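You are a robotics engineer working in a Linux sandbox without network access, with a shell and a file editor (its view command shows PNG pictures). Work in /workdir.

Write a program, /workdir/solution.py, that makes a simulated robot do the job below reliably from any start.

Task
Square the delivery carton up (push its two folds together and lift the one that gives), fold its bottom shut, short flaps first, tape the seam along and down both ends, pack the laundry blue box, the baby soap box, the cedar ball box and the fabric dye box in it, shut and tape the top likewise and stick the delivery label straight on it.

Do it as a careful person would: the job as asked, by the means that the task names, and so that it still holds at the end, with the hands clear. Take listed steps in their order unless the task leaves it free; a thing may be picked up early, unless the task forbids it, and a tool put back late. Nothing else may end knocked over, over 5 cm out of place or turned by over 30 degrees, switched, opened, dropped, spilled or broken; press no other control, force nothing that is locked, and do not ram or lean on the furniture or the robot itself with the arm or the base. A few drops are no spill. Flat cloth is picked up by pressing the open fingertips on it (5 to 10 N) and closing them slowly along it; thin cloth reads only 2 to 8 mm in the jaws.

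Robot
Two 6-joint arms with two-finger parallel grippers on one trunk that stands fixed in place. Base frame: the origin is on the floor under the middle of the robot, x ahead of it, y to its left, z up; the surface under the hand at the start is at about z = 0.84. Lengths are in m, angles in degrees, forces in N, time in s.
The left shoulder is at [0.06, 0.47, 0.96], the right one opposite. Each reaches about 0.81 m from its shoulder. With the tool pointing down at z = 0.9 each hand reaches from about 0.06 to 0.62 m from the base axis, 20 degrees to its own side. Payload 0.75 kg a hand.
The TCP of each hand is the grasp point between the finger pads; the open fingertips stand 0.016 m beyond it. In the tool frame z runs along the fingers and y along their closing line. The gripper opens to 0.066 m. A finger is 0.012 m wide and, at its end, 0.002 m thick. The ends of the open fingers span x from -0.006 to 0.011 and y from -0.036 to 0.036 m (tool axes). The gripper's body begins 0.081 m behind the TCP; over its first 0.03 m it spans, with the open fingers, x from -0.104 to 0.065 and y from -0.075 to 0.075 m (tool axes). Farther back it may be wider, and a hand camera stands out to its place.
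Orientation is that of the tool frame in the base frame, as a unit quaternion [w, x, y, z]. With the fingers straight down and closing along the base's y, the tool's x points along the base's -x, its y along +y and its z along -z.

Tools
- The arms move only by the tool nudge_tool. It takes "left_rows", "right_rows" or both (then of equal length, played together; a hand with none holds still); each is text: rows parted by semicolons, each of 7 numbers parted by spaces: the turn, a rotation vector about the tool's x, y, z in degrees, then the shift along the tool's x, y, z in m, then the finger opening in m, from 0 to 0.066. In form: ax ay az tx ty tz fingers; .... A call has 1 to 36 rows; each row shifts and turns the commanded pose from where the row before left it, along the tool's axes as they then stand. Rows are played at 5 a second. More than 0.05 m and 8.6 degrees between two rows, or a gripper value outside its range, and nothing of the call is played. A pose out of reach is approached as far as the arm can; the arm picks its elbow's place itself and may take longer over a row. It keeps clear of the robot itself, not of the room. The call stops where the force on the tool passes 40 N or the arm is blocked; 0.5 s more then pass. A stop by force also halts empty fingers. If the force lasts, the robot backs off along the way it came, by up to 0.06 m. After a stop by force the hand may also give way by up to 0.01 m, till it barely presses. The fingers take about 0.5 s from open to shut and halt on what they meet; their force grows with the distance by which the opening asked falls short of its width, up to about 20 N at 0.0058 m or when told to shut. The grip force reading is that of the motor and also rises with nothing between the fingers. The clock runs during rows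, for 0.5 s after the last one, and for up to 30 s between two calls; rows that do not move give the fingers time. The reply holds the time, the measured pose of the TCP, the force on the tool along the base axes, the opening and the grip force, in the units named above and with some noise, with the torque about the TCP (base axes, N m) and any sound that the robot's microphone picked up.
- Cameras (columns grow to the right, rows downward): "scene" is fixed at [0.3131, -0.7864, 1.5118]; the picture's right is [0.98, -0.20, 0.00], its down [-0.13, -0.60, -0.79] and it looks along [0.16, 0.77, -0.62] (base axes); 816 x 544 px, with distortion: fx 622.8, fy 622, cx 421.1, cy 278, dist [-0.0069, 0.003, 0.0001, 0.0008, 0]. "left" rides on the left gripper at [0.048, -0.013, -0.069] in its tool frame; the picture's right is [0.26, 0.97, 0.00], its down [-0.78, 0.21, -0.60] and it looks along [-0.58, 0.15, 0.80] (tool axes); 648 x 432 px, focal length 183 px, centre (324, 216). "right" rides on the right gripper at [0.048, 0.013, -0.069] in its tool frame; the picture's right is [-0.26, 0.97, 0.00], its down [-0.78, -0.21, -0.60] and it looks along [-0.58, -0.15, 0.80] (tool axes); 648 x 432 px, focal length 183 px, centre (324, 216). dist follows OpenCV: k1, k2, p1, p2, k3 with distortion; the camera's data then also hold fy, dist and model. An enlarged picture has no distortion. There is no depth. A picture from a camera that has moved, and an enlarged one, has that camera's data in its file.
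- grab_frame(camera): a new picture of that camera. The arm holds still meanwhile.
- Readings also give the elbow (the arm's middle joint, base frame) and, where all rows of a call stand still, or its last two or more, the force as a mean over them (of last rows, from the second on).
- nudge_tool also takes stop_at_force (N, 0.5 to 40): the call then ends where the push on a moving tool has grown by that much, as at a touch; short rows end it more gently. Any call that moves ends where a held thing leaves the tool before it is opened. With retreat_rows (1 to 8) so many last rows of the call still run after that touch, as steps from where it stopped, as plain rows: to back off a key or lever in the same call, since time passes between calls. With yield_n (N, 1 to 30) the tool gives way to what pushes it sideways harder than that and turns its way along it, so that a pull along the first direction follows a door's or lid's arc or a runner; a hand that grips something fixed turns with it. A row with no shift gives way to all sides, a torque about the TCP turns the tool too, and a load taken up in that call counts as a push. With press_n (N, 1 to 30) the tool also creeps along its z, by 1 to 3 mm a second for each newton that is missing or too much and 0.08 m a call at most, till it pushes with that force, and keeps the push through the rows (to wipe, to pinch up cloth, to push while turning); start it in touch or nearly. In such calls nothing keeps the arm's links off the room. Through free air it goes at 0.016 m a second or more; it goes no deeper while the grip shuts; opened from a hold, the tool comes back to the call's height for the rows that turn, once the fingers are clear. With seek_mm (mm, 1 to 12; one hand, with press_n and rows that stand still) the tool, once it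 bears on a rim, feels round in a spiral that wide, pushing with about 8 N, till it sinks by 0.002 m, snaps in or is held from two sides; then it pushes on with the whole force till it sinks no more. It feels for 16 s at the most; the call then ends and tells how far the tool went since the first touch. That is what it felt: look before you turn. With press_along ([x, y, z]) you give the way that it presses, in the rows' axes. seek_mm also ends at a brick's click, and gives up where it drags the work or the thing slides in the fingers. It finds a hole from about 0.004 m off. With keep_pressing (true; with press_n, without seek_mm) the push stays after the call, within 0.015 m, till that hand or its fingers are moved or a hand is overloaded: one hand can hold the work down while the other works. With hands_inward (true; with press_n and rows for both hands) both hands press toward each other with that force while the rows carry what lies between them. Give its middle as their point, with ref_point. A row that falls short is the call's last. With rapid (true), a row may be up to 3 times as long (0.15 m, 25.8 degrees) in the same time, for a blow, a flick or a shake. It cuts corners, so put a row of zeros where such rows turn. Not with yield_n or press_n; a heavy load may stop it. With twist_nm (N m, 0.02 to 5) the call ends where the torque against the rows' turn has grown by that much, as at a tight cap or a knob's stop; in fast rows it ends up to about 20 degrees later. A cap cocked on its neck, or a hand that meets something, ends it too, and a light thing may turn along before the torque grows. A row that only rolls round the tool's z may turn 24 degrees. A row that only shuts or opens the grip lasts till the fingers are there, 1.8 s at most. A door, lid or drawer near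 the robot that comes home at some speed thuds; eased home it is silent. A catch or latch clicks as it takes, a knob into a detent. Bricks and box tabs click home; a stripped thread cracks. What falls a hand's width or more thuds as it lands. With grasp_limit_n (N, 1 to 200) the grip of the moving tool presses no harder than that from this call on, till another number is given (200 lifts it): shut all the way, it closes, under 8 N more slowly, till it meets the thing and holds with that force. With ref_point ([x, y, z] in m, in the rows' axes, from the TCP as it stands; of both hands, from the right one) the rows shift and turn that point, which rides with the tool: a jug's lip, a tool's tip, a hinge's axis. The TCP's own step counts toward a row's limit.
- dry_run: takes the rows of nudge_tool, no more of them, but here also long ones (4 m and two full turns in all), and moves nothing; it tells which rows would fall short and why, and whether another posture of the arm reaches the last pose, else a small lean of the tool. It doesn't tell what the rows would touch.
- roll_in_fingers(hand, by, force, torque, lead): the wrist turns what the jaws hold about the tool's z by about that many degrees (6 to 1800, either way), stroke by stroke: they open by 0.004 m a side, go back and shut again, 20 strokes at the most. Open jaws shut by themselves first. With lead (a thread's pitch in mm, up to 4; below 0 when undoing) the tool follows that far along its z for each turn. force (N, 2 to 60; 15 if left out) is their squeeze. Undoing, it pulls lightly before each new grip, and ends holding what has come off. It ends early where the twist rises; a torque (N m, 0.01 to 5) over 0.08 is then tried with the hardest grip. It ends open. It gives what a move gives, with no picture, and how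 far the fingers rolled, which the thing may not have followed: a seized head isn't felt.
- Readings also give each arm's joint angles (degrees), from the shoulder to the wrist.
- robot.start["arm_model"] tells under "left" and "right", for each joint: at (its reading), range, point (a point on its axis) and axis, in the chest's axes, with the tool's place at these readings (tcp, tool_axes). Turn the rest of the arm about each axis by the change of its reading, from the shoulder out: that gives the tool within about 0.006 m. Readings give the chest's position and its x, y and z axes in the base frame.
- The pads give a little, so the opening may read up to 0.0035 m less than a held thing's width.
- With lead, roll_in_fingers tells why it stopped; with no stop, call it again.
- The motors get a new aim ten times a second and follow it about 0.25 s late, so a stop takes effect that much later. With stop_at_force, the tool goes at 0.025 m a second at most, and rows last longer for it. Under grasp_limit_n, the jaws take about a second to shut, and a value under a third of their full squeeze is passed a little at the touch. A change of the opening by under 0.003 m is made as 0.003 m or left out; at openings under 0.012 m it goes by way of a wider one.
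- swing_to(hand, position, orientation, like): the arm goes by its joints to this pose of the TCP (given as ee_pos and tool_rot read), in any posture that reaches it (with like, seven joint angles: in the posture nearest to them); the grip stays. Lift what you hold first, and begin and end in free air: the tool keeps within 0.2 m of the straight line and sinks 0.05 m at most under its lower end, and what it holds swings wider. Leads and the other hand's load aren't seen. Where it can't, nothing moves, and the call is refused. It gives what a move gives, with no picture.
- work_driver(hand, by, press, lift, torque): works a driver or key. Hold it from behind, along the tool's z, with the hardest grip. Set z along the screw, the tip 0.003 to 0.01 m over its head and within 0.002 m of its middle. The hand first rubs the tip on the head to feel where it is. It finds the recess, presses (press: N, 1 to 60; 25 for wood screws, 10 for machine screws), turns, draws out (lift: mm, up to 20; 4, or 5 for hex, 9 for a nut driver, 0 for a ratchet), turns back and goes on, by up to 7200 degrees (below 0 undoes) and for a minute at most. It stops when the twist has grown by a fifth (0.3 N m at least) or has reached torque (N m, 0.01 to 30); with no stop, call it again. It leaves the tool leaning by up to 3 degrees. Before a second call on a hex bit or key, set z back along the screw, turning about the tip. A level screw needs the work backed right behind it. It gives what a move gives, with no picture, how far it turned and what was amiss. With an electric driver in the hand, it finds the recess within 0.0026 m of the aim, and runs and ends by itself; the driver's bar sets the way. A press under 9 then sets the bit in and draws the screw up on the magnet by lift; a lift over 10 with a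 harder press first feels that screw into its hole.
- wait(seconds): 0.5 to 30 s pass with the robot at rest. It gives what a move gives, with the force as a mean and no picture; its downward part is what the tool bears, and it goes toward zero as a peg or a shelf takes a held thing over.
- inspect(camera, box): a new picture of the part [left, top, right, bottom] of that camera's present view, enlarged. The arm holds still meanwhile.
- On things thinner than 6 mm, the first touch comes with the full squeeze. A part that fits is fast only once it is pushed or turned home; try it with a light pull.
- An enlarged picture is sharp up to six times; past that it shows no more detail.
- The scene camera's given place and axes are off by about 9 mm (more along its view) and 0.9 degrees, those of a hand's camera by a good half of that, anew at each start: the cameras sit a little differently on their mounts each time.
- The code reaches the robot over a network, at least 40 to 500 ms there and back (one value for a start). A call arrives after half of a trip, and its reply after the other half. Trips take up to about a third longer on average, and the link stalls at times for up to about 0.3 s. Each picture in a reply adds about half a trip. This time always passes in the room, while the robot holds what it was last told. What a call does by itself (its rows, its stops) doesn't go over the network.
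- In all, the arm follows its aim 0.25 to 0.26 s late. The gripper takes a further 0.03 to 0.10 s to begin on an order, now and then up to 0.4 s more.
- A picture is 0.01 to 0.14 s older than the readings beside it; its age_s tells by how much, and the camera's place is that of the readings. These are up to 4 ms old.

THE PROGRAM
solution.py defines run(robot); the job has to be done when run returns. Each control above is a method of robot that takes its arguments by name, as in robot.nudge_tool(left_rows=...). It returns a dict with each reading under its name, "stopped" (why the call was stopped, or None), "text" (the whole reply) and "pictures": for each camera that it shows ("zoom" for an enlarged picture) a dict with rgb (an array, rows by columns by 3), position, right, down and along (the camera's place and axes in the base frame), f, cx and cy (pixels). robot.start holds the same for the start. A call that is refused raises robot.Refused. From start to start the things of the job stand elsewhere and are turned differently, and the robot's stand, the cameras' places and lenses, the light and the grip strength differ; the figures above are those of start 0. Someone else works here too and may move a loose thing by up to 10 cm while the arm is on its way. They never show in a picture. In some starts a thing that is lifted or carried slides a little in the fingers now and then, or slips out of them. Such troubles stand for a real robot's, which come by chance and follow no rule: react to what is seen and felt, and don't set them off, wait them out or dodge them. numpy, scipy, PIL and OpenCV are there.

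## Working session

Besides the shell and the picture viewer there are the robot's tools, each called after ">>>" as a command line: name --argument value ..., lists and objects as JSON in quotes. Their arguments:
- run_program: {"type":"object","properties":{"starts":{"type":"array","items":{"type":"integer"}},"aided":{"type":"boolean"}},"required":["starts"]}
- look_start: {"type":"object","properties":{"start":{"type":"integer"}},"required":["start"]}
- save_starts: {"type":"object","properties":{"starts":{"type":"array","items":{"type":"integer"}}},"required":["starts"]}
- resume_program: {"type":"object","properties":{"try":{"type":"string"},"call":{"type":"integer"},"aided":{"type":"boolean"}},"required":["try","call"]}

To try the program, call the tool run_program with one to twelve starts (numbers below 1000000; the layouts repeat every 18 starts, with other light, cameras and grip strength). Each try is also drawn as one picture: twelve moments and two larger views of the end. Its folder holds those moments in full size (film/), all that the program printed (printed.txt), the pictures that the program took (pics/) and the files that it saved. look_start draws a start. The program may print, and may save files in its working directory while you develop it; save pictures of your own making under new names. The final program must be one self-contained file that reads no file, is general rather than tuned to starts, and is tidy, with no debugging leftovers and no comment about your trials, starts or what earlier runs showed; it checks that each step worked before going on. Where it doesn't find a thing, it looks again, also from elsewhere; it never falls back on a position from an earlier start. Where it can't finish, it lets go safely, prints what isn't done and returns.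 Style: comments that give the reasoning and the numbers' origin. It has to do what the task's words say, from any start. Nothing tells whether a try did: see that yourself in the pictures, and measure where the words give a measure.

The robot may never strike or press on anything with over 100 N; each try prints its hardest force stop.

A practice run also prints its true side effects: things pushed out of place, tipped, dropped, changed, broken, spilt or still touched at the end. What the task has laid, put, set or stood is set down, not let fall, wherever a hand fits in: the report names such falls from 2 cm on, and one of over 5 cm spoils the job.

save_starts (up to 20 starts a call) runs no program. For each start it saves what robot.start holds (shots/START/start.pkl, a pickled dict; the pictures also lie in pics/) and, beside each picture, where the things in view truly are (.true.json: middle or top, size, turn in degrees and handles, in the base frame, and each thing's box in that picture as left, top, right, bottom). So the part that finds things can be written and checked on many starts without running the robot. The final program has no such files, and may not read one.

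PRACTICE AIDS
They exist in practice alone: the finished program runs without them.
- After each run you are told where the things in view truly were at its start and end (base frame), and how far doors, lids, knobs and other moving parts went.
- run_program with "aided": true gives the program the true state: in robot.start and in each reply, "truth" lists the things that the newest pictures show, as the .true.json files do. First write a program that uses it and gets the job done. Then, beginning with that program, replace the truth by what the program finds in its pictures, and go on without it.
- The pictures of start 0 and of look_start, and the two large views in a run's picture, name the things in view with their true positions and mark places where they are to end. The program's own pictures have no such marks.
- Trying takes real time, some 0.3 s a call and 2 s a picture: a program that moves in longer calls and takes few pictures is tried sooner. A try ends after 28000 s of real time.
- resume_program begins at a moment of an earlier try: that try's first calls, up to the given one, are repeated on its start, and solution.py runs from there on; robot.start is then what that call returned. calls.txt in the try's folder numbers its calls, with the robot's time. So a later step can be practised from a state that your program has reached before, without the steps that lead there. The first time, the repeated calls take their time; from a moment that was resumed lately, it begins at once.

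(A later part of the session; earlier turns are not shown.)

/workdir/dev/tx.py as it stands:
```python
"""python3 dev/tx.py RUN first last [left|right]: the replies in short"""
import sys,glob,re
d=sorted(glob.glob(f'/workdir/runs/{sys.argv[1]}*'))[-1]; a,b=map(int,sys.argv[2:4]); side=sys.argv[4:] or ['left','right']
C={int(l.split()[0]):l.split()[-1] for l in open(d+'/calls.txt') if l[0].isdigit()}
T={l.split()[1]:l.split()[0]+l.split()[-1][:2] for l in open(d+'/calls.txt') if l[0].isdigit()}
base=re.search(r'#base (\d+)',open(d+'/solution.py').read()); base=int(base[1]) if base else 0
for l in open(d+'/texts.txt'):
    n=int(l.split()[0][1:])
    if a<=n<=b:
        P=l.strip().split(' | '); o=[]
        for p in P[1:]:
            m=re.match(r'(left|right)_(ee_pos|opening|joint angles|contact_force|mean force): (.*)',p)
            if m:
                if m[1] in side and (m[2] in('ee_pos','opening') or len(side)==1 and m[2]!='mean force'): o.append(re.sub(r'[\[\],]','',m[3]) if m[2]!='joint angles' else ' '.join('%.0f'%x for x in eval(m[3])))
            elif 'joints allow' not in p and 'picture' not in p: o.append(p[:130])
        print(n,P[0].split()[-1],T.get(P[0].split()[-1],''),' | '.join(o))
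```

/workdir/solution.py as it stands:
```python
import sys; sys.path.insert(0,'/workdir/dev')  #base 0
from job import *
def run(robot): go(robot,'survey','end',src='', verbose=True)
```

```bash
cd /workdir; cat src/b_arm.py
```

```text
from a_geom import *
# ---------------------------------------------------------------- the arms

# Link lengths and joint ranges as robot.start["arm_model"] gives them, taken back to all joints at zero.
UPPER_ARM, FOREARM, HAND = vec(0.0595, 0, 0.3), 0.3, 0.2
JOINT_LOW, JOINT_HIGH = vec(-175, -104, 2, -175, -105, -175), vec(175, 70, 178, 175, 126, 175)
LINKS = ((rot_z, 2, 0 * X), (rot_y, 1, 0 * X), (rot_y, 1, UPPER_ARM), (rot_z, 2, 0.2 * Z), (rot_y, 1, 0.1 * Z),
         (rot_z, 2, 0.07 * Z))
# Mass (kg) and its centre for the links after the waist: typical for an arm of this build.
MASSES = ((1, 0.80, vec(0.02, 0, 0.227)), (2, 0.39, 0.105 * Z), (3, 0.27, 0.05 * Z), (4, 0.13, 0.047 * Z),
          (5, 0.60, vec(-0.015, 0, 0.045)))
# A joint rests off its command by SAG per N m of weight, and trails it by STICK plus DRAG per N m
# (degrees, fitted to the readings against the commands).
SAG = vec(0.31, 0.22, 0.12, 0.55, 0.25, 0.3)
STICK = vec(0.16, 0.50, 0.35, 0.22, 0.26, 0.19)
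DRAG = vec(0, 0.10, 0.04, 0, 0, 0)
OPEN = 0.066
TIP = 0.016  # the fingertips stand this far beyond the TCP
# Beyond this distance from shoulder to wrist, the joints' friction alone reads as 40 N and stops the arm.
REACH = 0.555
# A finger, measured in pictures. Per row: the tool's z, half its width, and where its inner and its outer face are.
FINGER = np.array([(TIP, 0.006, 0, 0.002), (0.006, 0.009, 0.001, 0.007), (-0.006, 0.013, 0.002, 0.012),
                   (-0.02, 0.017, 0.004, 0.018), (-0.035, 0.021, 0.005, 0.024), (-0.05, 0.027, 0.007, 0.027),
                   (-0.07, 0.021, 0.007, 0.027)])


def tip(point, R):
    """The tool's pose that puts the fingertips at a point."""
    return Pose(point - R[:, 2] * TIP, R)


def finger_points(opening, steps=1):
    """Points on both fingers, in tool axes."""
    rings = np.array([[(0.002 + sx * wide, sy * (opening / 2 + y), z) for y in (inner, outer) for sx in (-1, 0, 1)
                       for sy in (-1, 1)] for z, wide, inner, outer in FINGER])
    between = [np.linspace(a, b, steps + 1)[1:] for a, b in zip(rings, rings[1:])]
    return np.concatenate(between + [rings[:1]]).reshape(-1, 3)


# The finger rail, the motor, the camera block on its bracket, and the wrist (tool axes, measured in pictures).
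HAND_BLOCKS = np.array([span((-0.025, 0.027), (-0.075, 0.075), (-0.097, -0.072)),
                        span((-0.038, 0.015), (-0.035, 0.035), (-0.13, -0.08)),
                        span((-0.07, -0.035), (-0.02, 0.02), (-0.132, -0.108)),
                        span((-0.107, -0.064), (-0.023, 0.023), (-0.135, -0.09)),
                        span((-0.025, 0.025), (-0.03, 0.03), (-0.2, -0.13))])


def edge_points(blocks, step=0.018):
    points = []
    for B in blocks:
        for a, b in EDGES:
            points += list(np.linspace(B[a], B[b], 2 + int(norm(B[a] - B[b]) / step)))
    return np.unique(np.round(points, 5), axis=0)


def rod(a, b, width):
    along = unit(b - a)
    return block((a + b) / 2, (width, width, norm(b - a)), axes(along, X if abs(along[0]) < 0.9 else Y))


class Arm:
    """One arm. Poses and joint angles here are true ones; `error` is what the motors' readings lack."""

    def __init__(self, name):
        self.name = name
        self.side = 1 if name == 'left' else -1
        self.shoulder = vec(0.06, 0.47 * self.side, 0.96)
        self.signs = vec(-self.side, 1, 1, -self.side, 1, -self.side)  # the left arm's roll joints count backward
        self.error = np.zeros(6)
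        self.base = self.drawn = Pose(self.shoulder)  # where the arm truly stands, and where its controller has it
        self.mount = np.zeros(6)  # the hand camera's shift (mm) and turn (degrees) on its mount
        stalk = span((0.025, 0.064), (-0.013 * self.side - 0.012, -0.013 * self.side + 0.012), (-0.088, -0.064))
        self.blocks = np.concatenate([HAND_BLOCKS, [stalk]])
        self.body = edge_points(self.blocks)
        self.load = None  # (mass, centre in tool axes, opening when it was gripped) of what is carried
        self.grip = OPEN
        self.trail = np.zeros(6)  # per joint, from -1 to 1: the way it last moved
        self.trim = np.zeros(6)  # what the model of sag and friction lacks at the present place
        self.read = self.q = self.pose = self.force = self.opening = self.goal = self.q_goal = self.sent = None

    def has_lost_load(self):
        return bool(self.load) and self.opening < self.load[2] / 2

    def frames(self, q, base=None):
        """Each joint's point, the axes after it and its own axis; and the tool's pose."""
        p, R, joints = (base or self.base).p, (base or self.base).R, []
        for angle, (rot, axis, offset) in zip(q, LINKS):
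            p = p + R @ offset
            R = R @ rot(angle)
            joints.append((p, R, R[:, axis]))
        return joints, Pose(p + R[:, 2] * (HAND - 0.07), R)

    def forward(self, q, base=None):
        return self.frames(q, base)[1]

    def stretch(self, pose):
        """Distance from shoulder to wrist; the arm is straight at 0.606 m."""
        return norm(pose.p - pose.R[:, 2] * HAND - self.shoulder)

    def postures(self, pose, margin=0.0):
        """The joint angles that give this pose, elbow up: none, one or two."""
        pose = self.base.inv() * pose
        w = pose.p - pose.R[:, 2] * HAND
        upper = norm(UPPER_ARM)
        c = (w @ w - upper ** 2 - FOREARM ** 2) / (2 * upper * FOREARM)
        if abs(c) > 1:
            return []
        bend, crank = math.acos(c), math.atan2(UPPER_ARM[0], UPPER_ARM[2])
        lean = math.atan2(math.hypot(w[0], w[1]), w[2]) - math.atan2(FOREARM * math.sin(bend), upper + FOREARM * c)
        arm = np.degrees([math.atan2(w[1], w[0]), lean - crank, bend + crank])
        M = (rot_z(arm[0]) @ rot_y(arm[1] + arm[2])).T @ pose.R
        found = [np.r_[arm, np.degrees([math.atan2(s * M[1, 2], s * M[0, 2]),
                                        math.atan2(s * math.hypot(M[0, 2], M[1, 2]), M[2, 2]),
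                                        math.atan2(s * M[2, 1], -s * M[2, 0])])] for s in (1, -1)]
        return [q for q in found if (q - self.error > JOINT_LOW + margin).all()
                and (q - self.error < JOINT_HIGH - margin).all()]

    def posture(self, pose, like):
        return min(self.postures(pose, 1.0), key=lambda q: np.abs(q - like).sum(), default=None)

    def courses(self, poses, margin=4.0):
        """The ways to go through all these poses without a jump of the joints: each a list of postures."""
        found = []
        for q in self.postures(poses[0], margin):
            way = [q]
            for pose in poses[1:]:
                way += [q for q in self.postures(pose, margin) if np.abs(q - way[-1]).max() < 45][:1]
            if len(way) == len(poses):
                found.append(way)
        return found

    def start_for(self, poses):
        """The posture at the first pose from which the joints go through the others evenly and clear of the stops."""
        def jumps(q):
            way = [q]
            for pose in poses[1:]:
                way.append(min(self.postures(pose, 4.0), key=lambda q: np.abs(q - way[-1]).sum(), default=way[-1]))
            return (np.diff(way, axis=0) ** 2).sum() + np.abs(way).max()

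        return min(self.postures(poses[0], 2.0), key=jumps, default=None)

    def with_roll(self, pose, q):
        """The posture near q that keeps q's forearm roll, has the fingertips where `pose` has them, and its axes
        as nearly as that allows."""
        def miss(change):
            at = self.forward(q + np.insert(change, 3, 0))
            return np.r_[(at.ahead(TIP).p - pose.ahead(TIP).p) * 3000, turn_of(at.R @ pose.R.T)]

        return q + np.insert(least_squares(miss, np.zeros(5)).x, 3, 0)

    def weight(self, q):
        """The torque of gravity about each joint."""
        joints, tool = self.frames(q)
        masses = [(link, mass, joints[link][0] + joints[link][1] @ centre) for link, mass, centre in MASSES]
        if self.load:
            masses.append((5, self.load[0], tool(self.load[1])))
        return vec(*[sum(9.81 * mass * (axis[1] * (at[0] - p[0]) - axis[0] * (at[1] - p[1]))
                         for link, mass, at in masses if link >= j) for j, (p, _, axis) in enumerate(joints)])

    def command(self, q):
        """The pose to command so that the arm truly comes to q, against its sag and friction."""
        torque = self.weight(q)
        lead = self.trail * (STICK + DRAG * np.abs(torque)) - SAG * torque + self.trim
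        return self.forward(q - self.error + lead, self.drawn)

    def pressing(self, pose, force):
        """The pose to aim for so that the fingertips, kept at `pose` by what they touch, push with `force`."""
        q = self.posture(pose, self.q_goal)
        if q is None:
            return pose
        at = pose.ahead(TIP).p
        return self.forward(q + SAG * vec(*[axis @ np.cross(at - p, force) for p, _, axis in self.frames(q)[0]]))

    def points(self, pose, opening=None, fingers=True):
        tips = finger_points(self.grip if opening is None else opening)
        return pose(np.concatenate([self.body, tips]) if fingers else self.body)

    def limbs(self, q):
        """Upper arm, forearm and wrist housing as blocks."""
        joints = self.frames(q)[0]
        elbow, wrist, R = joints[2][0], joints[4][0], joints[3][1]
        return np.array([rod(self.shoulder, elbow, 0.07), rod(elbow, wrist, 0.055),
                         block(wrist + R @ vec(0, 0, -0.015), (0.075, 0.085, 0.09), R)])

    def solid(self, q, opening=None):
        """The whole arm as blocks."""
        half = (self.grip if opening is None else opening) / 2
        fingers = [span((0.002 - wide, 0.002 + wide), sorted((s * (half + inner), s * (half + outer))), z)
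                   for s in (-1, 1) for wide, inner, outer, z in ((0.011, 0, 0.009, (0, TIP)),
                                                                  (0.019, 0.002, 0.02, (-0.028, 0)),
                                                                  (0.027, 0.004, 0.027, (-0.072, -0.028)))]
        return np.concatenate([self.limbs(q), self.forward(q)(np.concatenate([self.blocks, fingers]))])


class Rig:
    """Both arms, driven in true poses."""

    def __init__(self, robot):
        self.robot = robot
        self.left, self.right = self.arms = Arm('left'), Arm('right')
        self.reply = None
        self.heard = {'rip': 0, 'snap': 0}  # how often the tape has been heard coming off its roll, and being cut
        self.mount = np.zeros(6)  # the scene camera's shift (mm) and turn (degrees)
        self.tints = dict.fromkeys(('scene', 'left', 'right'), (1, 1, 1))
        self.take(robot.start)
        for arm in self.arms:
            arm.grip = arm.opening
            self.adopt(arm)

    def take(self, reply):
        self.reply = reply
        for arm in self.arms:
            if arm.name + '_ee_pos' in reply:
                angles = reply[arm.name + '_joint angles']
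                arm.read = vec(*angles[:2], *angles[3:]) * arm.signs
                arm.told = Pose(reply[arm.name + '_ee_pos'], from_quat(reply[arm.name + '_tool_rot']))
                arm.force = vec(*reply.get(arm.name + '_mean force', reply[arm.name + '_contact_force']))
                arm.opening = reply[arm.name + '_opening']
            arm.q = arm.read + arm.error
            arm.pose = arm.forward(arm.q) + (arm.told.p - arm.forward(arm.read, arm.drawn).p)
        return reply

    def adopt(self, arm):
        """After a stop the command is not known; it is taken to be the one that holds the arm where it is."""
        arm.trail, arm.trim = np.zeros(6), np.zeros(6)
        arm.goal, arm.q_goal, arm.sent = arm.pose, arm.q, arm.command(arm.q)

    def swing(self, arm, q):
        """Go straight by the joints to a posture, through free air."""
        trail, arm.trail, arm.trim = arm.trail, np.clip((q - arm.q) / 2, -1, 1), np.zeros(6)
        sent, angles = arm.command(q), [float(a) for a in (q - arm.error) * arm.signs]
        try:
            reply = self.take(self.robot.swing_to(hand=arm.name, position=[float(c) for c in sent.p],
                                                  orientation=to_quat(sent.R), like=angles[:2] + [0.0] + angles[2:]))
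        except self.robot.Refused as refusal:
            # It refuses wide arcs, and ways close by the other arm. Rows cannot pass the straight wrist.
            print('refused', arm.name, arm.q_goal.round(), q.round(), refusal)
            arm.trail, far = trail, np.abs(q - arm.q_goal).max()
            if far < 60 and q[4] * arm.q_goal[4] > 0:
                return self.follow({arm: np.linspace(arm.q_goal, q, 2 + int(far / 5))[1:]})
            if far < 25:
                raise Stopped(f'the {arm.name} arm cannot swing: {refusal}')
            between = max((arm.q_goal + (q - arm.q_goal) * share for share in (0.4, 0.6)), key=lambda at: abs(at[4]))
            self.swing(arm, between)
            return self.swing(arm, q)
        arm.goal, arm.q_goal, arm.sent = arm.forward(q), q, sent
        short = reply['stopped'] or norm(arm.pose.p - arm.goal.p) > 0.03
        if short:
            self.adopt(arm)
        self.check_loads()
        if short:
            raise Stopped(f'the {arm.name} arm was stopped on its way: {reply["stopped"]}')

    def check_loads(self):
        for arm in self.arms:
            if arm.has_lost_load():
                raise Lost(f'what the {arm.name} hand held has slipped out')

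    def rows(self, arm, pose, grip):
        """The rows of nudge_tool that take an arm on to a true pose, or to a posture."""
        q, pose = (arm.posture(pose, arm.q_goal), pose) if isinstance(pose, Pose) else (pose, arm.forward(pose))
        if q is None or (np.abs(q - arm.q_goal).max() > 60 and abs(q[4]) > 22):
            raise Trouble(f'the {arm.name} hand cannot reach {pose.p.round(3)}')
        step = q - arm.q_goal
        if abs(step[3]) > 20:  # with the wrist nearly straight, the forearm has to roll far; it does so in stages
            first = self.rows(arm, arm.with_roll(pose, arm.q_goal + step * 18 / abs(step[3])), grip)
            return first + self.rows(arm, pose, grip)
        arm.trail = np.clip(arm.trail + step / 0.12, -1, 1)
        arm.trim = arm.trim * math.exp(-np.abs(step).max() / 25)
        sent = arm.command(q)
        local = arm.sent.inv() * sent
        arm.goal, arm.q_goal, arm.sent, arm.grip = pose, q, sent, grip
        spin = turn_of(local.R)
        parts = math.ceil(max(norm(local.p) / 0.048, norm(spin) / 8.3, 1e-6))
        return ['%.4f %.4f %.4f %.6f %.6f %.6f %.4f' % (*spin / parts, *turn(-spin * k / parts) @ local.p / parts, grip)
                for k in range(parts)]

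    def move(self, ways, speed=0.12, spin=30.0, hold=0, **options):
        """Move each arm through its list of poses, the arms' legs in step. A number in a list sets the jaws."""
        ways = {arm: way if isinstance(way, list) else [way] for arm, way in ways.items()}
        state = {arm: (arm.goal, arm.grip) for arm in ways}
        paths = {arm: [] for arm in ways}
        for leg in range(max(map(len, ways.values()))):
            ends, count = {}, 1
            for arm, way in ways.items():
                item = way[min(leg, len(way) - 1)]
                pose, grip = state[arm]
                ends[arm] = (item if isinstance(item, tuple) else (item, grip) if isinstance(item, Pose)
                             else (pose, item))
                step = pose.inv() * ends[arm][0]
                count = max(count, math.ceil(5 * max(norm(step.p) / speed, norm(turn_of(step.R)) / spin) - 1e-6),
                            3 if ends[arm][1] != grip else 1)
            for arm in ways:
                paths[arm] += [(state[arm][0].toward(ends[arm][0], k / count), ends[arm][1])
                               for k in range(1, count + 1)]
            state = ends
        steps = [{arm: paths[arm][k] for arm in ways} for k in range(len(paths[next(iter(ways))]))]
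        steps += steps[-1:] * hold
        for _ in range(4):
            done, stop = self.play(steps, options)
            if not stop:
                return
            # A flap that slides off a finger is also told as a held thing leaving; that is no reason to end.
            if 'left the tool' not in stop:
                break
            steps = steps[done:]
        raise Stopped(f'a move was stopped: {stop}')

    def follow(self, ways, **options):
        """Play postures, one a row: for ways on which a wrist goes straight, where poses would be ambiguous."""
        stop = self.play([{arm: (q, arm.grip) for arm, q in zip(ways, postures)} for postures in zip(*ways.values())],
                         options)[1]
        if stop:
            raise Stopped(f'a move was stopped: {stop}')

    def play(self, steps, options):
        """Send the steps, 36 rows a call. Returns how many were done, and why the rest was not."""
        arms = list(steps[0])
        saved = [dict(vars(arm)) for arm in arms]
        rows, owner = {arm: [] for arm in arms}, []
        try:
            for index, step in enumerate(steps):
                some = {arm: self.rows(arm, *step[arm]) for arm in arms}
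                count = max(map(len, some.values()))
                owner += [index] * count
                for arm in arms:
                    rows[arm] += some[arm] + ['0 0 0 0 0 0 %.4f' % arm.grip] * (count - len(some[arm]))
        except Trouble:
            for arm, state in zip(arms, saved):
                vars(arm).update(state)
            raise
        for first in range(0, len(owner), 36):
            text = {arm.name + '_rows': '; '.join(rows[arm][first:first + 36]) for arm in arms}
            reply = self.take(self.robot.nudge_tool(**text, **options))
            for sound in self.heard:
                self.heard[sound] += len(re.findall(rf'\b{sound}\b', reply['text']))
            short = re.search(r'hand out of reach.*', reply['text'])
            stop = reply['stopped'] or short and short[0]
            if stop:
                row = re.search(r'row (\d+)', stop)
                done = owner[min(first + (int(row[1]) - 1 if row else 0), len(owner) - 1)]
                for arm in arms:
                    self.adopt(arm)
                    arm.grip = steps[done][arm][1]
                break
        else:
            done, stop = len(steps), None
        self.check_loads()
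        return done, stop

    def settle(self, *arms, within=0.0012, tries=3):
        """In free air: take out what the readings still lack of the goal."""
        for _ in range(tries):
            off = [arm for arm in arms if norm(arm.goal.p - arm.pose.p) > within]
            if not off:
                return
            for arm in off:
                lack = arm.q_goal - arm.q
                lack = np.where(np.abs(lack) > 0.07, np.clip(lack, -2, 2), 0)
                onward = lack * arm.trail > 0.5 * np.abs(lack)
                arm.trim = arm.trim + np.where(onward, lack, 0)
                arm.trail = np.where(lack != 0, np.sign(lack), arm.trail)
            self.move({arm: arm.goal for arm in off})
```

```bash
cd /workdir; cat src/z_job.py src/o_turn.py
```

```text
from q_label import *
# ---------------------------------------------------------------- the job


class Job(Looking, Squaring, Closing, Taping, Turning, Packing, Labelling):
    def __init__(self, robot):
        self.robot, self.rig = robot, Rig(robot)
        self.left, self.right = self.rig.arms
        self.held = {'left': (), 'right': ()}
        self.carton = self.gun_home = None
        self.strips, self.in_one_piece = 0, False  # how often the present seam has been taped, and how the last time
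        self.lane, self.steer = LANES[0], np.zeros(3)
        self.gun = Thing('tape gun', ['red', 'tape'], (0.306, 0.125, 0.058), GUN_BLOCKS, GUN_SHAPE, HANDLE)
        self.boxes = [Thing(name, [colour], size) for name, colour, size in GOODS]
        self.label, self.feeder = Thing('label', ['white'], LABEL), Thing('label feeder', ['dark'], FEEDER)
        self.boards = [board_named('tape gun board', 0.16), board_named('goods board', 0.22)]
        # Till the table has been surveyed, the hands keep 0.1 m above it, and clear of its far side.
        self.room = np.array([PLATFORM, span((0.2, 1.1), (-0.9, 0.9), (0.7, TABLE + 0.1)),
                              span((0.68, 1.1), (-0.9, 0.9), (0.7, 1.3))])

    def work_place(self, upright):
        """Where both hands reach the standing carton best, between the two boards (from a search over the moves)."""
        right, left = self.boards[0].blocks()[..., 1].max(), self.boards[1].blocks()[..., 1].min()
        if upright:
            x = self.table_edge + 0.065
            y = min(max(-0.12 - 0.5 * (x - 0.335), right + 0.2), left - 0.145)
            return Pose((x, y, TABLE + LID), rot_z(np.interp(x, (0.335, 0.435), (134, 130))))
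        # On its open flaps it tips easily, so it goes as far onto the table as the left hand can follow.
        x = max(0.375, min(self.table_edge + 0.095, 0.415), self.table_edge + 0.06)
        y = min(max(-0.155, right + 0.155), left - 0.15)
        return Pose((x, y, TABLE + HINGE[0] + FLAP), rot_z(np.interp(x, (0.39, 0.43), (121, 118))))

    def steps(self):
        """Per step: what it is, how it is done, how to tell that it is done, and whether the carton stands upright
        for it (None as long as it is too limp to be slid back to its place)."""
        def bent(least, *walls):
            return lambda: self.carton.flaps[TOP, list(walls)].min() > least

        def packing(box, end, side):
            return f'pack the {box.name}', lambda: self.pack(box, end, side), lambda: not box.pose, True

        return [
            ('open the flat carton', self.square_up, lambda: self.carton.shear >= OPENED, None),
            ('square the carton up', self.square_up, lambda: not self.carton.lies, None),
            ('fold the short bottom flaps', self.fold_short_flaps, bent(55, LEFT, RIGHT), None),
            ('crease the short bottom flaps', self.crease_short_flaps, bent(CREASED, LEFT, RIGHT), None),
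            ('fold the long bottom flaps', self.fold_long_flaps, bent(45, FAR, NEAR), False),
            ('tape the bottom', lambda: self.tape(self.boards[0].pose.p[1] - 0.16), self.is_taped, False),
            ('turn the carton over', lambda: self.turn_over(self.work_place(True)), self.is_turned, False),
            ('spread the long top flaps', self.spread_long_flaps, self.is_spread, True),
            *map(packing, self.boxes, (1, -1, 1, -1), (-1, -1, 1, 1)),
            ('fold the short top flaps', self.fold_short_flaps, bent(55, LEFT, RIGHT), True),
            ('fold the long top flaps', self.fold_long_flaps_over_goods, bent(42, FAR, NEAR), True),
            ('tape the top', lambda: self.tape(self.gun_home.p[1]), self.is_taped, True),
            ('put the tape gun back', self.put_gun_back, self.is_gun_back, None),
            ('stick the label on', self.put_label, self.is_labelled, True),
        ]

    def square_up(self):
        if self.carton.shear < OPENED:
            self.open_tube()
        else:
            self.stand_tube(self.work_place(False))

    def achieve(self, goal, act, reached, upright):
        for _ in range(6):
            if upright is not None and not any(arm.load for arm in self.rig.arms):
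                place = self.work_place(upright)
                off = place.inv() * self.carton.pose
                if norm(off.p[:2]) > 0.015 or abs(heading(off.R[:, 0])) > 5:
                    self.attempt('slide the carton back', lambda: self.shift_carton(place))
            self.attempt(goal, act)
            if reached():
                return
            print(f'! {goal}: not yet')
        raise Trouble(f'six tries to {goal} failed')

    def attempt(self, goal, act):
        """Do something once, get clear if it goes wrong, and see what has become of the carton."""
        before = self.carton.copy()
        try:
            act()
        except (Trouble, self.robot.Refused) as trouble:
            print(f'! {goal}: {trouble}')
            self.troubled()
            self.recover()
        if not self.carton.lies:
            self.carton.come_to_rest()
        if before.lies:
            self.see_carton(before, lying(place_of(before), 2))
        elif before.flaps[BOTTOM, NEAR] == self.carton.flaps[BOTTOM, NEAR]:
            self.see_carton(before)
        else:
            self.see_carton()  # its outline does not tell which end is up

    def recover(self):
        """Draw the hands back, look for what has slipped out of them, and lay the gun down for a fresh grip."""
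        for _ in range(3):
            try:
                fallen = [thing for thing in (self.gun, *self.boxes) if thing.holder and thing.holder.has_lost_load()]
                for thing in fallen:
                    self.let_go(thing)
                if self.gun.holder:
                    self.draw_back(self.right)  # the left hand holds the carton against the tape's pull till then
                self.draw_back(*[arm for arm in self.rig.arms if arm is not self.gun.holder])
                for thing in fallen:
                    self.find_gun() if thing is self.gun else self.account_for(thing)
                if self.gun.holder:
                    self.show_gun()
                    self.lay_gun(self.gun.pose.p[1])
                return
            except (Trouble, self.robot.Refused) as trouble:
                print(f'! get clear: {trouble}')
                self.troubled()
        raise Trouble('the hands cannot get clear')

    def draw_back(self, *arms):
        """Hands that push against each other give way together, or one would shove the carton off the table."""
        empty, ways = [arm for arm in arms if not len(self.held[arm.name])], {}
        for arm in empty:
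            arm.load = None
        if empty:
            self.rig.move({arm: (arm.pose, max(arm.grip, 0.03)) for arm in empty})
        for arm, back in itertools.product(arms, (0, 0.02, 0.05)):
            up = 0.13 if self.gun.holder is arm else 0.06  # far enough for the tape to tear off
            way = [arm.pose.ahead(-back / 2) + 0.01 * Z, arm.pose.ahead(-back) + up * Z]
            if arm.courses([arm.pose] + way, 1.0):
                ways[arm] = way
        if ways:
            self.rig.move(ways, speed=0.08)

    def clear_away(self):
        """Put down what the hands still hold, and fold both arms up."""
        for box in self.boxes:
            if box.holder is self.left:
                self.set_down(box, box.pose, OPEN)
            elif box.holder:
                self.stow(box, 0, 1)
        if self.gun_home and not self.is_gun_back():
            self.put_gun_back()
        for arm in self.rig.arms:
            self.rest(arm)

    def troubled(self):
        pass


def run(robot):
    job = Job(robot)
    steps = job.steps()
    try:
        job.survey()
        while steps:
            job.achieve(*steps[0])
            del steps[0]
    except Exception as trouble:  # whatever has gone wrong, the hands still have to let go
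        print(f'Stopped, because {trouble}. Not done: {", ".join(step[0] for step in steps)}.')
    try:
        job.clear_away()
    except Exception as trouble:
        print(f'Not all is cleared away, because {trouble}.')
from n_tape import *
# ---------------------------------------------------------------- turning the carton over


class Turning:
    def shift_carton(self, place):
        """Slide the standing carton to a place between the shut fingertips of both hands, set on its end walls.

        Only for a carton that its folded flaps keep square: an open tube would fall flat."""
        carton, rig = self.carton, self.rig
        goal = Pose(vec(*place.p[:2], carton.pose.p[2]), place.R)
        way = [carton.pose.toward(goal, share) for share in np.linspace(0, 1, 5)]
        blocks = self.blocks(without=carton)

        def hand(arm, R, at, out=0.0):
            pose = tip(vec(arm.side * END, 0, 0.005), R)
            return at * (pose + X * arm.side * (END + out - (pose(finger_points(0))[:, 0] * arm.side).min()))

        def free(arm, R):
            poses = [hand(arm, R, way[0], 0.03)] + [hand(arm, R, at) for at in way]
            return max(map(arm.stretch, poses)) < REACH and next((
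                course[0] for course in arm.courses(poses) if gap_to(arm, course[0], carton.blocks()) > 0.02
                and min(gap_to(arm, q, blocks) for q in course) > 0.015 and min(abs(q[4]) for q in course) > 15), None)

        slants = {}
        rig.move({arm: 0.0 for arm in rig.arms})
        for arm in (self.right, self.left):
            for swerve, dip in itertools.product((0, -15, 15, -30, 30, -42, -55, -65), (20, 10, 32)):
                R = aim(90 + 90 * arm.side + swerve, dip)
                like = free(arm, R)
                if isinstance(like, np.ndarray):
                    break
            else:
                raise Trouble(f'the {arm.name} hand cannot reach the end of the carton')
            slants[arm] = R
            self.travel(arm, hand(arm, R, way[0], 0.03), like=like)
        rig.move({arm: hand(arm, slants[arm], way[0], 0.008) for arm in rig.arms}, speed=0.06)
        rig.settle(*rig.arms)
        stations = [(way[0], 0), (way[0], 3)] + [(at, 6) for at in way] + [(way[-1], 3), (way[-1], 0)]
        rig.move({arm: [arm.pressing(hand(arm, slants[arm], at), at.R @ vec(-arm.side * force, 0, force / 8))
                        for at, force in stations] for arm in rig.arms}, speed=0.03, spin=12)
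        rig.move({arm: hand(arm, slants[arm], way[-1], 0.03) for arm in rig.arms}, speed=0.06)
        carton.pose = way[-1]

    def is_turned(self):
        """The carton has the same outline either way up. So what counts is that the taped seam is no longer on top."""
        if self.carton.flaps[BOTTOM].min() < 45:
            return False
        unturned = Carton(self.carton.pose + Z * (HINGE[0] + FLAP - LID), 90, [[0] * 4, [90] * 4])
        contrast = tape_contrast(self.shots('left', 'right', 'scene'), unturned, 0)
        if (contrast > 0.12).sum() > 0.7 * len(contrast):
            self.carton = unturned
        return self.carton is not unturned

    def turn_over(self, place):
        """Hold the taped carton between both hands by its end walls, roll it over, and set it down at `place`.

        The hands are 150 mm across and have to clear the table both before and after, which is 180 mm apart in the
        carton's axes. So the jaws are upright, and the axis lies midway between the two."""
        carton, rig = self.carton, self.rig
        pivot = vec(0, 0, (LID - HINGE[0] - FLAP) / 2)

        def hand(arm, axis, roll, out=0.0):
            seam = heading(axis.R[:, 0])
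            toward = seam + 180 if arm is self.left else min(seam, max(carton.seam, WRIST_LIMIT))
            return tip(axis((arm.side * (END + out), 0, 0)), aim(toward, 0, 90 - roll * arm.side))

        def squeezing(axis, roll, force=9.0):
            return {arm: arm.pressing(hand(arm, axis, roll), -axis.R[:, 0] * arm.side * force) for arm in rig.arms}

        def bear(stations, speed):
            ways = [squeezing(*station) for station in stations]
            rig.move({arm: [way[arm] for way in ways] for arm in rig.arms}, speed=speed, spin=25)

        start = Pose(carton.pose(pivot), rot_z(carton.seam))
        end = Pose(vec(*place.p[:2], TABLE + LID - pivot[2]), place.R)
        for arm, like in ((self.right, vec(0, 45, 85, 70, 110, -45)), (self.left, vec(-65, 35, 110, -10, -55, 95))):
            self.travel(arm, hand(arm, start, 0, 0.03) + 0.025 * Z, 0.032, like)
        self.carton_stays()
        rig.move({arm: hand(arm, start, 0, 0.012) for arm in rig.arms}, speed=0.06)
        rig.settle(*rig.arms)
        rig.move({arm: hand(arm, start, 0) for arm in rig.arms}, speed=0.03)
        bear([(start, 0, force) for force in (3, 6, 9)], 0.03)
        bear([(start + height * Z, 0) for height in (0.015, 0.03, 0.045)], 0.05)
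        self.carton = Carton(Pose(vec(*place.p[:2], TABLE + LID), place.R), 90, [[90] * 4, [0] * 4])
        bear([(start + 0.045 * Z, roll) for roll in range(5, 181, 5)], 0.08)
        # With the jaws upright again, the carton can turn between them as on hinges.
        bear([(start.toward(end, share) + 0.045 * Z, 180) for share in np.linspace(0, 1, 7)[1:]], 0.06)
        bear([(end + height * Z, 180) for height in (0.03, 0.015, 0.006, 0)], 0.03)
        bear([(end, 180, force) for force in (6, 3, 0)], 0.03)
        rig.move({arm: hand(arm, end, 180, 0.012) + 0.003 * Z for arm in rig.arms}, speed=0.06)
        for arm in rig.arms:
            self.draw_back(arm)
```

```bash
cd /workdir/dev; cat ../runs/125_start130/log.txt | cut -c1-220 | head -120; python3 tr.py 125_start130 320 340
```

```text
== survey call 1 t=0 made 0
calibrated [0.546 -0.166 -0.366] [0.93 1. 0.97 1. 1. 1. 1. 1. 0.95 1. 1. 1. 0.87 1. 1. 1. 0.99 1. 0.99]
gauge [1 -1 0] -0.4 [[-1.2, 0.4, -0.2, 3.0, -0.9, 0.5], [-0.4, 0.1, 0.1, 0.3, 0.6, 1.6]]
[58] see gun 0.84 err [3.3 1.4 0. ] yaw 0.2
[58] see laundry 0.73 err [-0.7 0. -0.1] yaw -0.8
[58] see baby 0.98 err [-0. -1.5 -0.2] yaw -0.3
[58] see cedar 0.91 err [-0.8 -0.4 -0.1] yaw 0.0
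[58] see fabric 0.89 err [-0.5 -1.6 -0.2] yaw -0.1
[58] see feeder 0.47 err [-1.5 -1.6 0.3] yaw -0.8
[58] see label 0.90 err [-2. -1.5 -0.1] yaw -0.1
[58] see board 0.91 err [2.5 1.3 -0.3] yaw -0.3
[58] see board 0.85 err [1.5 -1.6 -0.1] yaw 0.1
== open call 58 t=82 made 57
[64] see carton 0.95 [547 -241 846] s 90 sh 2 [0 0 0 0] err [1.2 0.1 -0.2] 0.0 -0.0 [0 0 0 0]
 felt 0.0011 -55 gap 0.039 n=69 dC [0 0 0] ds 0 sh 2 [0 0 0 0] l[2 -1 8] op0 r[-1 0 -1] op66
 lift 0 0.0029 n=74 dC [2 0 0] ds -1 sh 2 [0 0 0 0] l[2 -6 21] op0 r[-1 0 -1] op66
 lift 0 0.0029 n=75 dC [2 0 0] ds -1 sh 2 [0 0 0 0] l[2 -6 21] op0 r[0 -5 -1] op66
 lift 8 0.0029 n=76 dC [2 1 9] ds -1 sh 9 [0 0 0 0] l[3 -6 21] op0 r[0 -4 -2] op66
 lift 18 0.0029 n=77 dC [2 4 21] ds -1 sh 18 [0 0 0 0] l[3 -6 21] op0 r[0 -4 -3] op66
 lift 40 0.0029 n=78 dC [3 17 44] ds -1 sh 39 [0 0 0 0] l[3 -6 21] op0 r[1 -6 -3] op66
[89] see carton 0.94 [551 -166 918] s 88 sh 89 [0 0 0 0] err [0.4 0.6 -0.3] 0.0 0.3 [0 0 0 0]
== square call 89 t=130 made 88
[95] see carton 0.92 [551 -167 918] s 88 sh 89 [0 0 0 0] err [0.8 -0. -0.3] 0.1 0.0 [0 0 0 0]
[111] see carton 0.74 [435 -168 967] s 118 sh 91 [2 0 0 4] err [0.3 0.2 0.3] 0.2 -0.1 [2 0 0 4]
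== short call 111 t=162 made 110
[119] see carton 0.73 [434 -170 966] s 117 sh 89 [0 1 0 1] err [-0.9 -2. 0.1] -0.3 -1.9 [0 0 0 1]
[128] see carton 0.78 [434 -167 966] s 119 sh 91 [2 68 -2 68] err [0.7 0.9 -0. ] 0.1 -0.1 [2 2 -2 1]
== crease call 128 t=191 made 127
! crease the short bottom flaps: a move was stopped: hand out of reach, approached as far as the arm can: row 1 (row 1: the arm can't take that pose from this posture; short by 0.0 m and 3.0 degrees)
 at call 143 move:307 < crease_short_flap:60 < crease_short_flaps:47 < attempt:82
[150] see carton 0.77 [437 -168 967] s 118 sh 92 [3 89 -2 68] err [1.3 0.6 0.4] 0.2 -0.1 [3 1 -2 -23]
! crease the short bottom flaps: not yet
[160] see carton 0.73 [438 -166 967] s 117 sh 92 [2 88 -2 89] err [1.3 1. 0.4] 0.1 -0.2 [2 0 -2 -5]
== long call 160 t=257 made 159
[168] see carton 0.79 [438 -165 966] s 117 sh 92 [2 89 -2 96] err [1.2 1.8 0.2] -0.6 -1.0 [1 1 -2 2]
[176] see carton 0.60 [438 -165 966] s 117 sh 92 [30 89 37 93] err [-0.9 0.1 -0.1] 0.3 -0.2 [1 1 -1 -1]
[186] see carton 0.75 [440 -165 966] s 118 sh 92 [56 90 51 90] err [1.3 0.4 -0.3] 0.1 -0.2 [3 1 -2 -3]
== tape call 186 t=296 made 185
[188] see gun 0.81 err [3.2 1.2 0. ] yaw 0.2
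[190] see gun 0.70 err [4.5 1.3 -0. ] yaw 0.3
[204] see gun 0.79 err [2.4 0.6 -0.1] yaw 0.9
[206] see gun 0.65 err [2.3 1. -0.1] yaw 0.7
[218] see gun held 0.75 roller err [-2 -1 1] piv -0.1 true -0.1 [-71 17 -54]
[222] see carton 0.71 [438 -165 966] s 118 sh 92 [53 90 52 89] err [-0.7 0.3 -0.4] 0.1 -0.2 [0 1 -1 -4]
refused right [39. -8. 67. 1. 121. 39.] [-16. 5. 94. 99. 45. 126.] it found no way there; nothing moved
[233] see carton 0.81 [437 -163 967] s 117 sh 90 [85 90 84 90] err [2.9 -0.7 -0.9] -0.3 -2.7 [-5 0 -6 -3]
[233] see gun held 0.53 roller err [-5 0 4] piv 2.2 true -0.2 [-68 19 -52]
[243] see carton 0.78 [431 -161 969] s 115 sh 90 [88 90 87 90] err [1.7 -1.9 0. ] -1.4 -2.2 [-2 0 -3 -3]
[249] see carton 0.62 [431 -158 969] s 115 sh 90 [79 90 90 90] err [2.9 2. 0.9] -0.3 -2.2 [-12 0 0 -2]
[258] see carton 0.70 [431 -157 968] s 116 sh 90 [82 90 90 90] err [3.1 2. -0.3] 0.4 -2.3 [-9 0 0 -2]
[258] see gun held 0.54 roller err [-4 -3 1] piv 1.4 true -0.0 [-69 17 -50]
[294] see carton 0.75 [434 -161 966] s 115 sh 91 [92 90 91 92] err [0.6 1.7 -0.2] -0.8 -1.6 [2 0 0 -1]
[311] see carton 0.73 [432 -159 966] s 115 sh 91 [91 90 90 91] err [0.3 1.4 -1.2] -0.2 -1.2 [1 0 0 -1]
[311] see gun held 0.65 roller err [-7 1 2] piv 0.7 true 0.5 [-69 17 -51]
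[324] see carton 0.74 [430 -156 966] s 115 sh 91 [91 90 88 90] err [0.7 1.8 -2.5] -0.4 -1.4 [1 0 -2 -2]
! tape the bottom: a move was stopped: stopped in row 2 (right hand): the force on the tool passed its limit at 40 N (the readings are from after the stop); the commanded pose is now the measured one
 at call 328 move:307 < roll:211 < press_tape:242 < tape_last_wall:328 < tape:267 < <lambda>:48 < attempt:82
! get clear: a move was stopped: stopped in row 4 (right hand): the force on the tool passed its limit at 40 N (the readings are from after the stop); the commanded pose is now the measured one
 at call 329 move:307 < draw_back:130 < recover:104
! get clear: a move was stopped: stopped in row 5 (right hand): the force on the tool passed its limit at 40 N (the readings are from after the stop); the commanded pose is now the measured one
 at call 330 move:307 < draw_back:130 < recover:104
refused right [100. 17. 78. 23. -82. 7.] [71. 11. 63. 80. 6. 15.] it found no way there; nothing moved
refused right [88. 14. 72. 46. -47. 10.] [71. 11. 63. 80. 6. 15.] it found no way there; nothing moved
[347] see gun held 0.71 roller err [-2 2 -3] piv 0.6 true 1.2 [-71 17 -52]
[359] see carton 0.78 [437 -163 966] s 115 sh 93 [90 90 89 91] err [0.4 -0.4 -0.1] -0.1 0.2 [0 0 -1 -1]
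! tape the bottom: not yet
[361] see gun 0.80 err [2. 0.4 -0.1] yaw 0.7
[363] see gun 0.57 err [1.9 1.1 -0.1] yaw 0.5
[374] see gun held 0.73 roller err [-1 -3 -2] piv -1.9 true -1.5 [-70 18 -56]
[378] see carton 0.76 [435 -162 966] s 116 sh 92 [90 90 89 90] err [-0.9 0.8 -0.1] 0.2 -0.6 [-1 0 -1 -2]
refused right [40. -7. 66. 0. 122. 40.] [-16. 1. 100. 103. 41. 122.] it found no way there; nothing moved
[386] see carton 0.78 [432 -159 968] s 115 sh 90 [80 90 89 89] err [2.3 -0.2 -0.6] -0.7 -2.2 [-10 0 -2 -3]
[386] see gun held 0.43 roller err [-7 -3 -1] piv -0.1 true -0.3 [-69 19 -52]
[396] see carton 0.75 [428 -159 969] s 113 sh 91 [85 90 89 90] err [1.2 -1.5 1.2] -1.9 -1.8 [-5 0 -1 -2]
[406] see carton 0.74 [423 -159 968] s 111 sh 89 [86 90 83 90] err [2.6 -2.8 0. ] -0.5 -3.4 [-5 0 -7 -2]
[406] see gun held 0.55 roller err [-7 -1 1] piv -1.3 true -2.0 [-67 18 -55]
[418] see carton 0.79 [423 -157 967] s 111 sh 90 [87 90 86 90] err [2.5 -0.9 -0.5] -0.5 -2.8 [-3 0 -4 -3]
[418] see gun held 0.55 roller err [-6 0 1] piv -1.2 true -1.9 [-69 18 -55]
[430] see carton 0.72 [423 -154 967] s 111 sh 91 [90 90 90 90] err [2.8 1.8 -0.4] 0.1 -2.0 [0 0 0 -2]
[455] see carton 0.54 [422 -157 966] s 112 sh 94 [90 90 90 90] err [-2.3 2.6 -0.1] 0.5 1.4 [0 -1 0 -2]
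[476] see carton 0.71 [421 -155 966] s 111 sh 91 [90 90 88 90] err [1.2 1.7 -1.8] -0.6 -1.4 [0 0 -2 -2]
! tape the bottom: a move was stopped: stopped in row 2 (right hand): the force on the tool passed its limit at 40 N (the readings are from after the stop); the commanded pose is now the measured one
 at call 481 move:307 < roll:211 < press_tape:242 < tape_last_wall:328 < tape:267 < <lambda>:48 < attempt:82
! get clear: a move was stopped: stopped in row 4 (right hand): the force on the tool passed its limit at 40 N (the readings are from after the stop); the commanded pose is now the measured one
 at call 482 move:307 < draw_back:130 < recover:104
! get clear: a move was stopped: stopped in row 4 (right hand): the force on the tool passed its limit at 40 N (the readings are from after the stop); the commanded pose is now the measured one
 at call 483 move:307 < draw_back:130 < recover:104
Traceback (most recent call last):

 File "/workdir/src/z_job.py", line 82, in attempt
 act()
 ~~~^^

 File "/workdir/src/z_job.py", line 48, in <lambda>
 ('tape the bottom', lambda: self.tape(self.boards[0].pose.p[1] - 0.16), self.is_taped, False),
 ~~~~~~~~~^^^^^^^^^^^^^^^^^^^^^^^^^^^^^^^^^

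 File "/workdir/src/n_tape.py", line 267, in tape
 self.tape_last_wall()
 ~~~~~~~~~~~~~~~~~~~^^

 File "/workdir/src/n_tape.py", line 328, in tape_last_wall
 self.press_tape(places, 2)
 ~~~~~~~~~~~~~~~^^^^^^^^^^^

 File "/workdir/src/n_tape.py", line 242, in press_tape
 self.roll(*place, force + more, 2 if index else 6, 0.035)
 ~~~~~~~~~^^^^^^^^^^^^^^^^^^^^^^^^^^^^^^^^^^^^^^^^^^^^^^^^

 File "/workdir/src/n_tape.py", line 211, in roll
 self.rig.move({right: self.roller(x, z, facing, lean, force) + self.steer}, speed=speed)
 ~~~~~~~~~~~~~^^^^^^^^^^^^^^^^^^^^^^^^^^^^^^^^^^^^^^^^^^^^^^^^^^^^^^^^^^^^^^^^^^^^^^^^^^^

 File "/workdir/src/b_arm.py", line 307, in move
 raise Stopped(f'a move was stopped: {stop}')

a_geom.Stopped: a move was stopped: stopped in row 2 (right hand): the force on the tool passed its limit at 40 N (the readings are from after the stop); the commanded pose is now the measured one


During handling of the above exception, another exception occurred:
320 dC 3 2 3 / -1.8 1.8 0.2 sh93 90 90 90 92 | L 89 -62 9 | ro 77 -10 13 ax 0 0 defl -7 -3 11
321 dC 3 2 3 / -1.8 1.8 0.2 sh93 90 90 90 92 | L 89 -62 9 | ro 89 -8 13 ax 0 1 defl -5 -3 9 rip
322 dC 3 2 3 / -1.8 1.8 0.2 sh93 90 90 90 92 | L 89 -62 9 | ro 100 -7 13 ax 0 1 defl -6 -2 9
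323 dC 3 2 3 / -1.8 1.8 0.2 sh93 90 90 90 92 | L 89 -62 9 | ro 100 -7 13 ax 0 1 defl -6 -2 9
324 dC 3 2 3 / -1.8 1.8 0.2 sh93 90 90 90 92 | L 89 -62 9 | ro 100 -7 13 ax 0 1 defl -6 -2 9
325 dC -5 -1 1 / 0.2 -2.1 0.5 sh93 90 90 90 92 | L 94 -58 8 | ro 127 -4 10 ax -5 1 defl 3 1 -6
326 dC -5 -1 1 / 0.2 -2.1 0.5 sh93 90 90 90 92 | L 94 -58 9 | ro 141 -3 4 ax -4 1 defl 5 1 -8
327 dC -5 -1 1 / 0.2 -2.1 0.5 sh93 90 90 90 92 | L 94 -58 9 | ro 140 -4 -30 ax -5 2 defl 2 2 -9
328 dC -8 -3 0 / 1.2 -3.3 0.4 sh93 90 90 90 92 | L 98 -55 9 | ro 131 -2 -43 ax -4 3 defl 3 2 -33 o far: 1, the hardest at 40 N  in row 2 (right hand): the force on the tool passed its limit at 40 N (the readings are from after the stop); the commanded pose is now the measured one
329 dC -8 -3 0 / 1.2 -3.3 0.5 sh93 90 90 90 92 | L 98 -56 9 | ro 132 22 -69 ax -4 5 defl 4 -25 -158 o far: 2, the hardest at 40 N  in row 4 (right hand): the force on the tool passed its limit at 40 N (the readings are from after the stop); the commanded pose is now the measured one
330 dC -8 -3 0 / 1.2 -3.3 0.5 sh93 90 90 90 92 | L 98 -56 9 | ro 132 50 -87 ax -4 8 defl 3 -21 -153 snap o far: 3, the hardest at 40 N  in row 5 (right hand): the force on the tool passed its limit at 40 N (the readings are from after the stop); the commanded pose is now the measured one
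331 dC -8 -3 0 / 1.2 -3.3 0.8 sh93 90 90 90 92 | L 98 -57 10 | ro 136 97 40 ax -4 9 defl 6 0 -11 o far: 3, the hardest at 40 N
332 dC -8 -3 0 / 1.1 -3.3 0.8 sh93 90 90 90 92 | L 100 -53 58 | ro 136 101 39 ax -3 9 defl 5 1 -11 o far: 3, the hardest at 40 N
333 dC -8 -3 0 / 1.1 -3.3 0.8 sh93 90 90 90 92 | L 149 -82 171 | ro 136 101 41 ax -3 9 defl 6 1 -10 o far: 3, the hardest at 40 N
334 dC -8 -3 0 / 1.1 -3.3 0.8 sh93 90 90 90 92 | L 149 -82 172 | ro 133 199 47 ax -3 9 defl 2 99 -3 o far: 3, the hardest at 40 N
335 dC -8 -3 0 / 1.1 -3.3 0.8 sh93 90 90 90 92 | L 150 -82 173 | ro 123 276 336 ax -8 -51 defl -7 80 278 o far: 3, the hardest at 40 N
337 dC -8 -3 0 / 1.1 -3.3 0.8 sh93 90 90 90 92 | L 150 -82 174 | ro 128 94 343 ax -20 -31 defl 5 -187 6 o far: 3, the hardest at 40 N
339 dC -8 -3 0 / 1.1 -3.3 0.8 sh93 90 90 90 92 | L 150 -82 174 | ro 132 5 316 ax -29 -20 defl 8 -95 -35 o far: 3, the hardest at 40 N
340 dC -8 -3 0 / 1.1 -3.3 0.8 sh93 90 90 90 92 | L 150 -82 175 | ro 166 -74 292 ax -43 -14 defl 38 -83 -38 o far: 3, the hardest at 40 N
```

```bash
cd /workdir/dev; python3 tx.py 125_start130 324 331 | cut -c1-900; cat /tmp/ff.py
```

```text
324 taken  
325 480.5 323nu 0.4546 -0.0269 1.0438 | 0.0 | 0.3559 0.1023 1.1883 | 0.0112
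326 483.4 324nu 0.4546 -0.0269 1.0438 | 0.0 | 0.3225 0.1618 1.1092 | 0.0112
327 485.4 325nu 0.4546 -0.0269 1.0438 | 0.0 | 0.3167 0.1723 1.0395 | 0.0112
328 486.9 326nu 0.4549 -0.027 1.0446 | 0.0 | 0.3242 0.164 1.016 | 0.0112 | stops so far: 1, the hardest at 40 N | stopped in row 2 (right hand): the force on the tool passed its limit at 40 N (the readings are from after the stop); the commande
329 488.3 327nu 0.4549 -0.027 1.0448 | 0.0 | 0.3023 0.156 0.9826 | 0.0112 | stops so far: 2, the hardest at 40 N | stopped in row 4 (right hand): the force on the tool passed its limit at 40 N (the readings are from after the stop); the commande
330 489.8 328nu 0.455 -0.027 1.0449 | 0.0 | 0.2774 0.1449 0.9577 | 0.0112 | heard: snap | stops so far: 3, the hardest at 40 N | stopped in row 5 (right hand): the force on the tool passed its limit at 40 N (the readings are from after the stop); the commande
331 492.4 329nu 0.4549 -0.0268 1.0453 | 0.0 | 0.2319 0.1253 1.0796 | 0.0112 | stops so far: 3, the hardest at 40 N
import sys; sys.path.insert(0,'/workdir/dev')
from tr import *
for d in sorted(sum([glob.glob(f'/workdir/runs/{a}*') for a in sys.argv[1:]],[])):
  T={}
  for l in open(d+'/texts.txt'):
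    m=re.match(r'#(\d+) ',l)
    if m: T[int(m[1])]=l
  A=Arm('right'); o=[]
  for r in rows(d[14:]):
    if not r['carton'] or not r['gun'] or r['n'] not in T: continue
    B=Carton(Pose(*r['carton'][:2]),*r['carton'][2:]); R=Pose(*r['arms'][1][:2]); ro=B.pose.inv()((R*Pose(*r['gun']))(ROLLER))
    m=re.search(r'right_contact_force: (\[.*?\])',T[r['n']])
    if m and .12<ro[0]<.15 and abs(ro[1])<.02 and ro[2]<LID-.005: 
        o.append((A.stretch(R),norm(eval(m[1])),eval(m[1]),re.search(r'right_joint angles: (\[.*?\])',T[r['n']])[1],B.pose.p.round(3),round(B.seam),R.p[2]))
  for hi in (1,0):
    p=[x for x in o if (x[4][2]>.93)==hi]
    if p: x=max(p,key=lambda x:x[1]); print(d[14:],hi,'stretch %.3f..%.3f'%(min(x[0] for x in p),max(x[0] for x in p)),'F %.0f'%x[1],*x[2:6])
```

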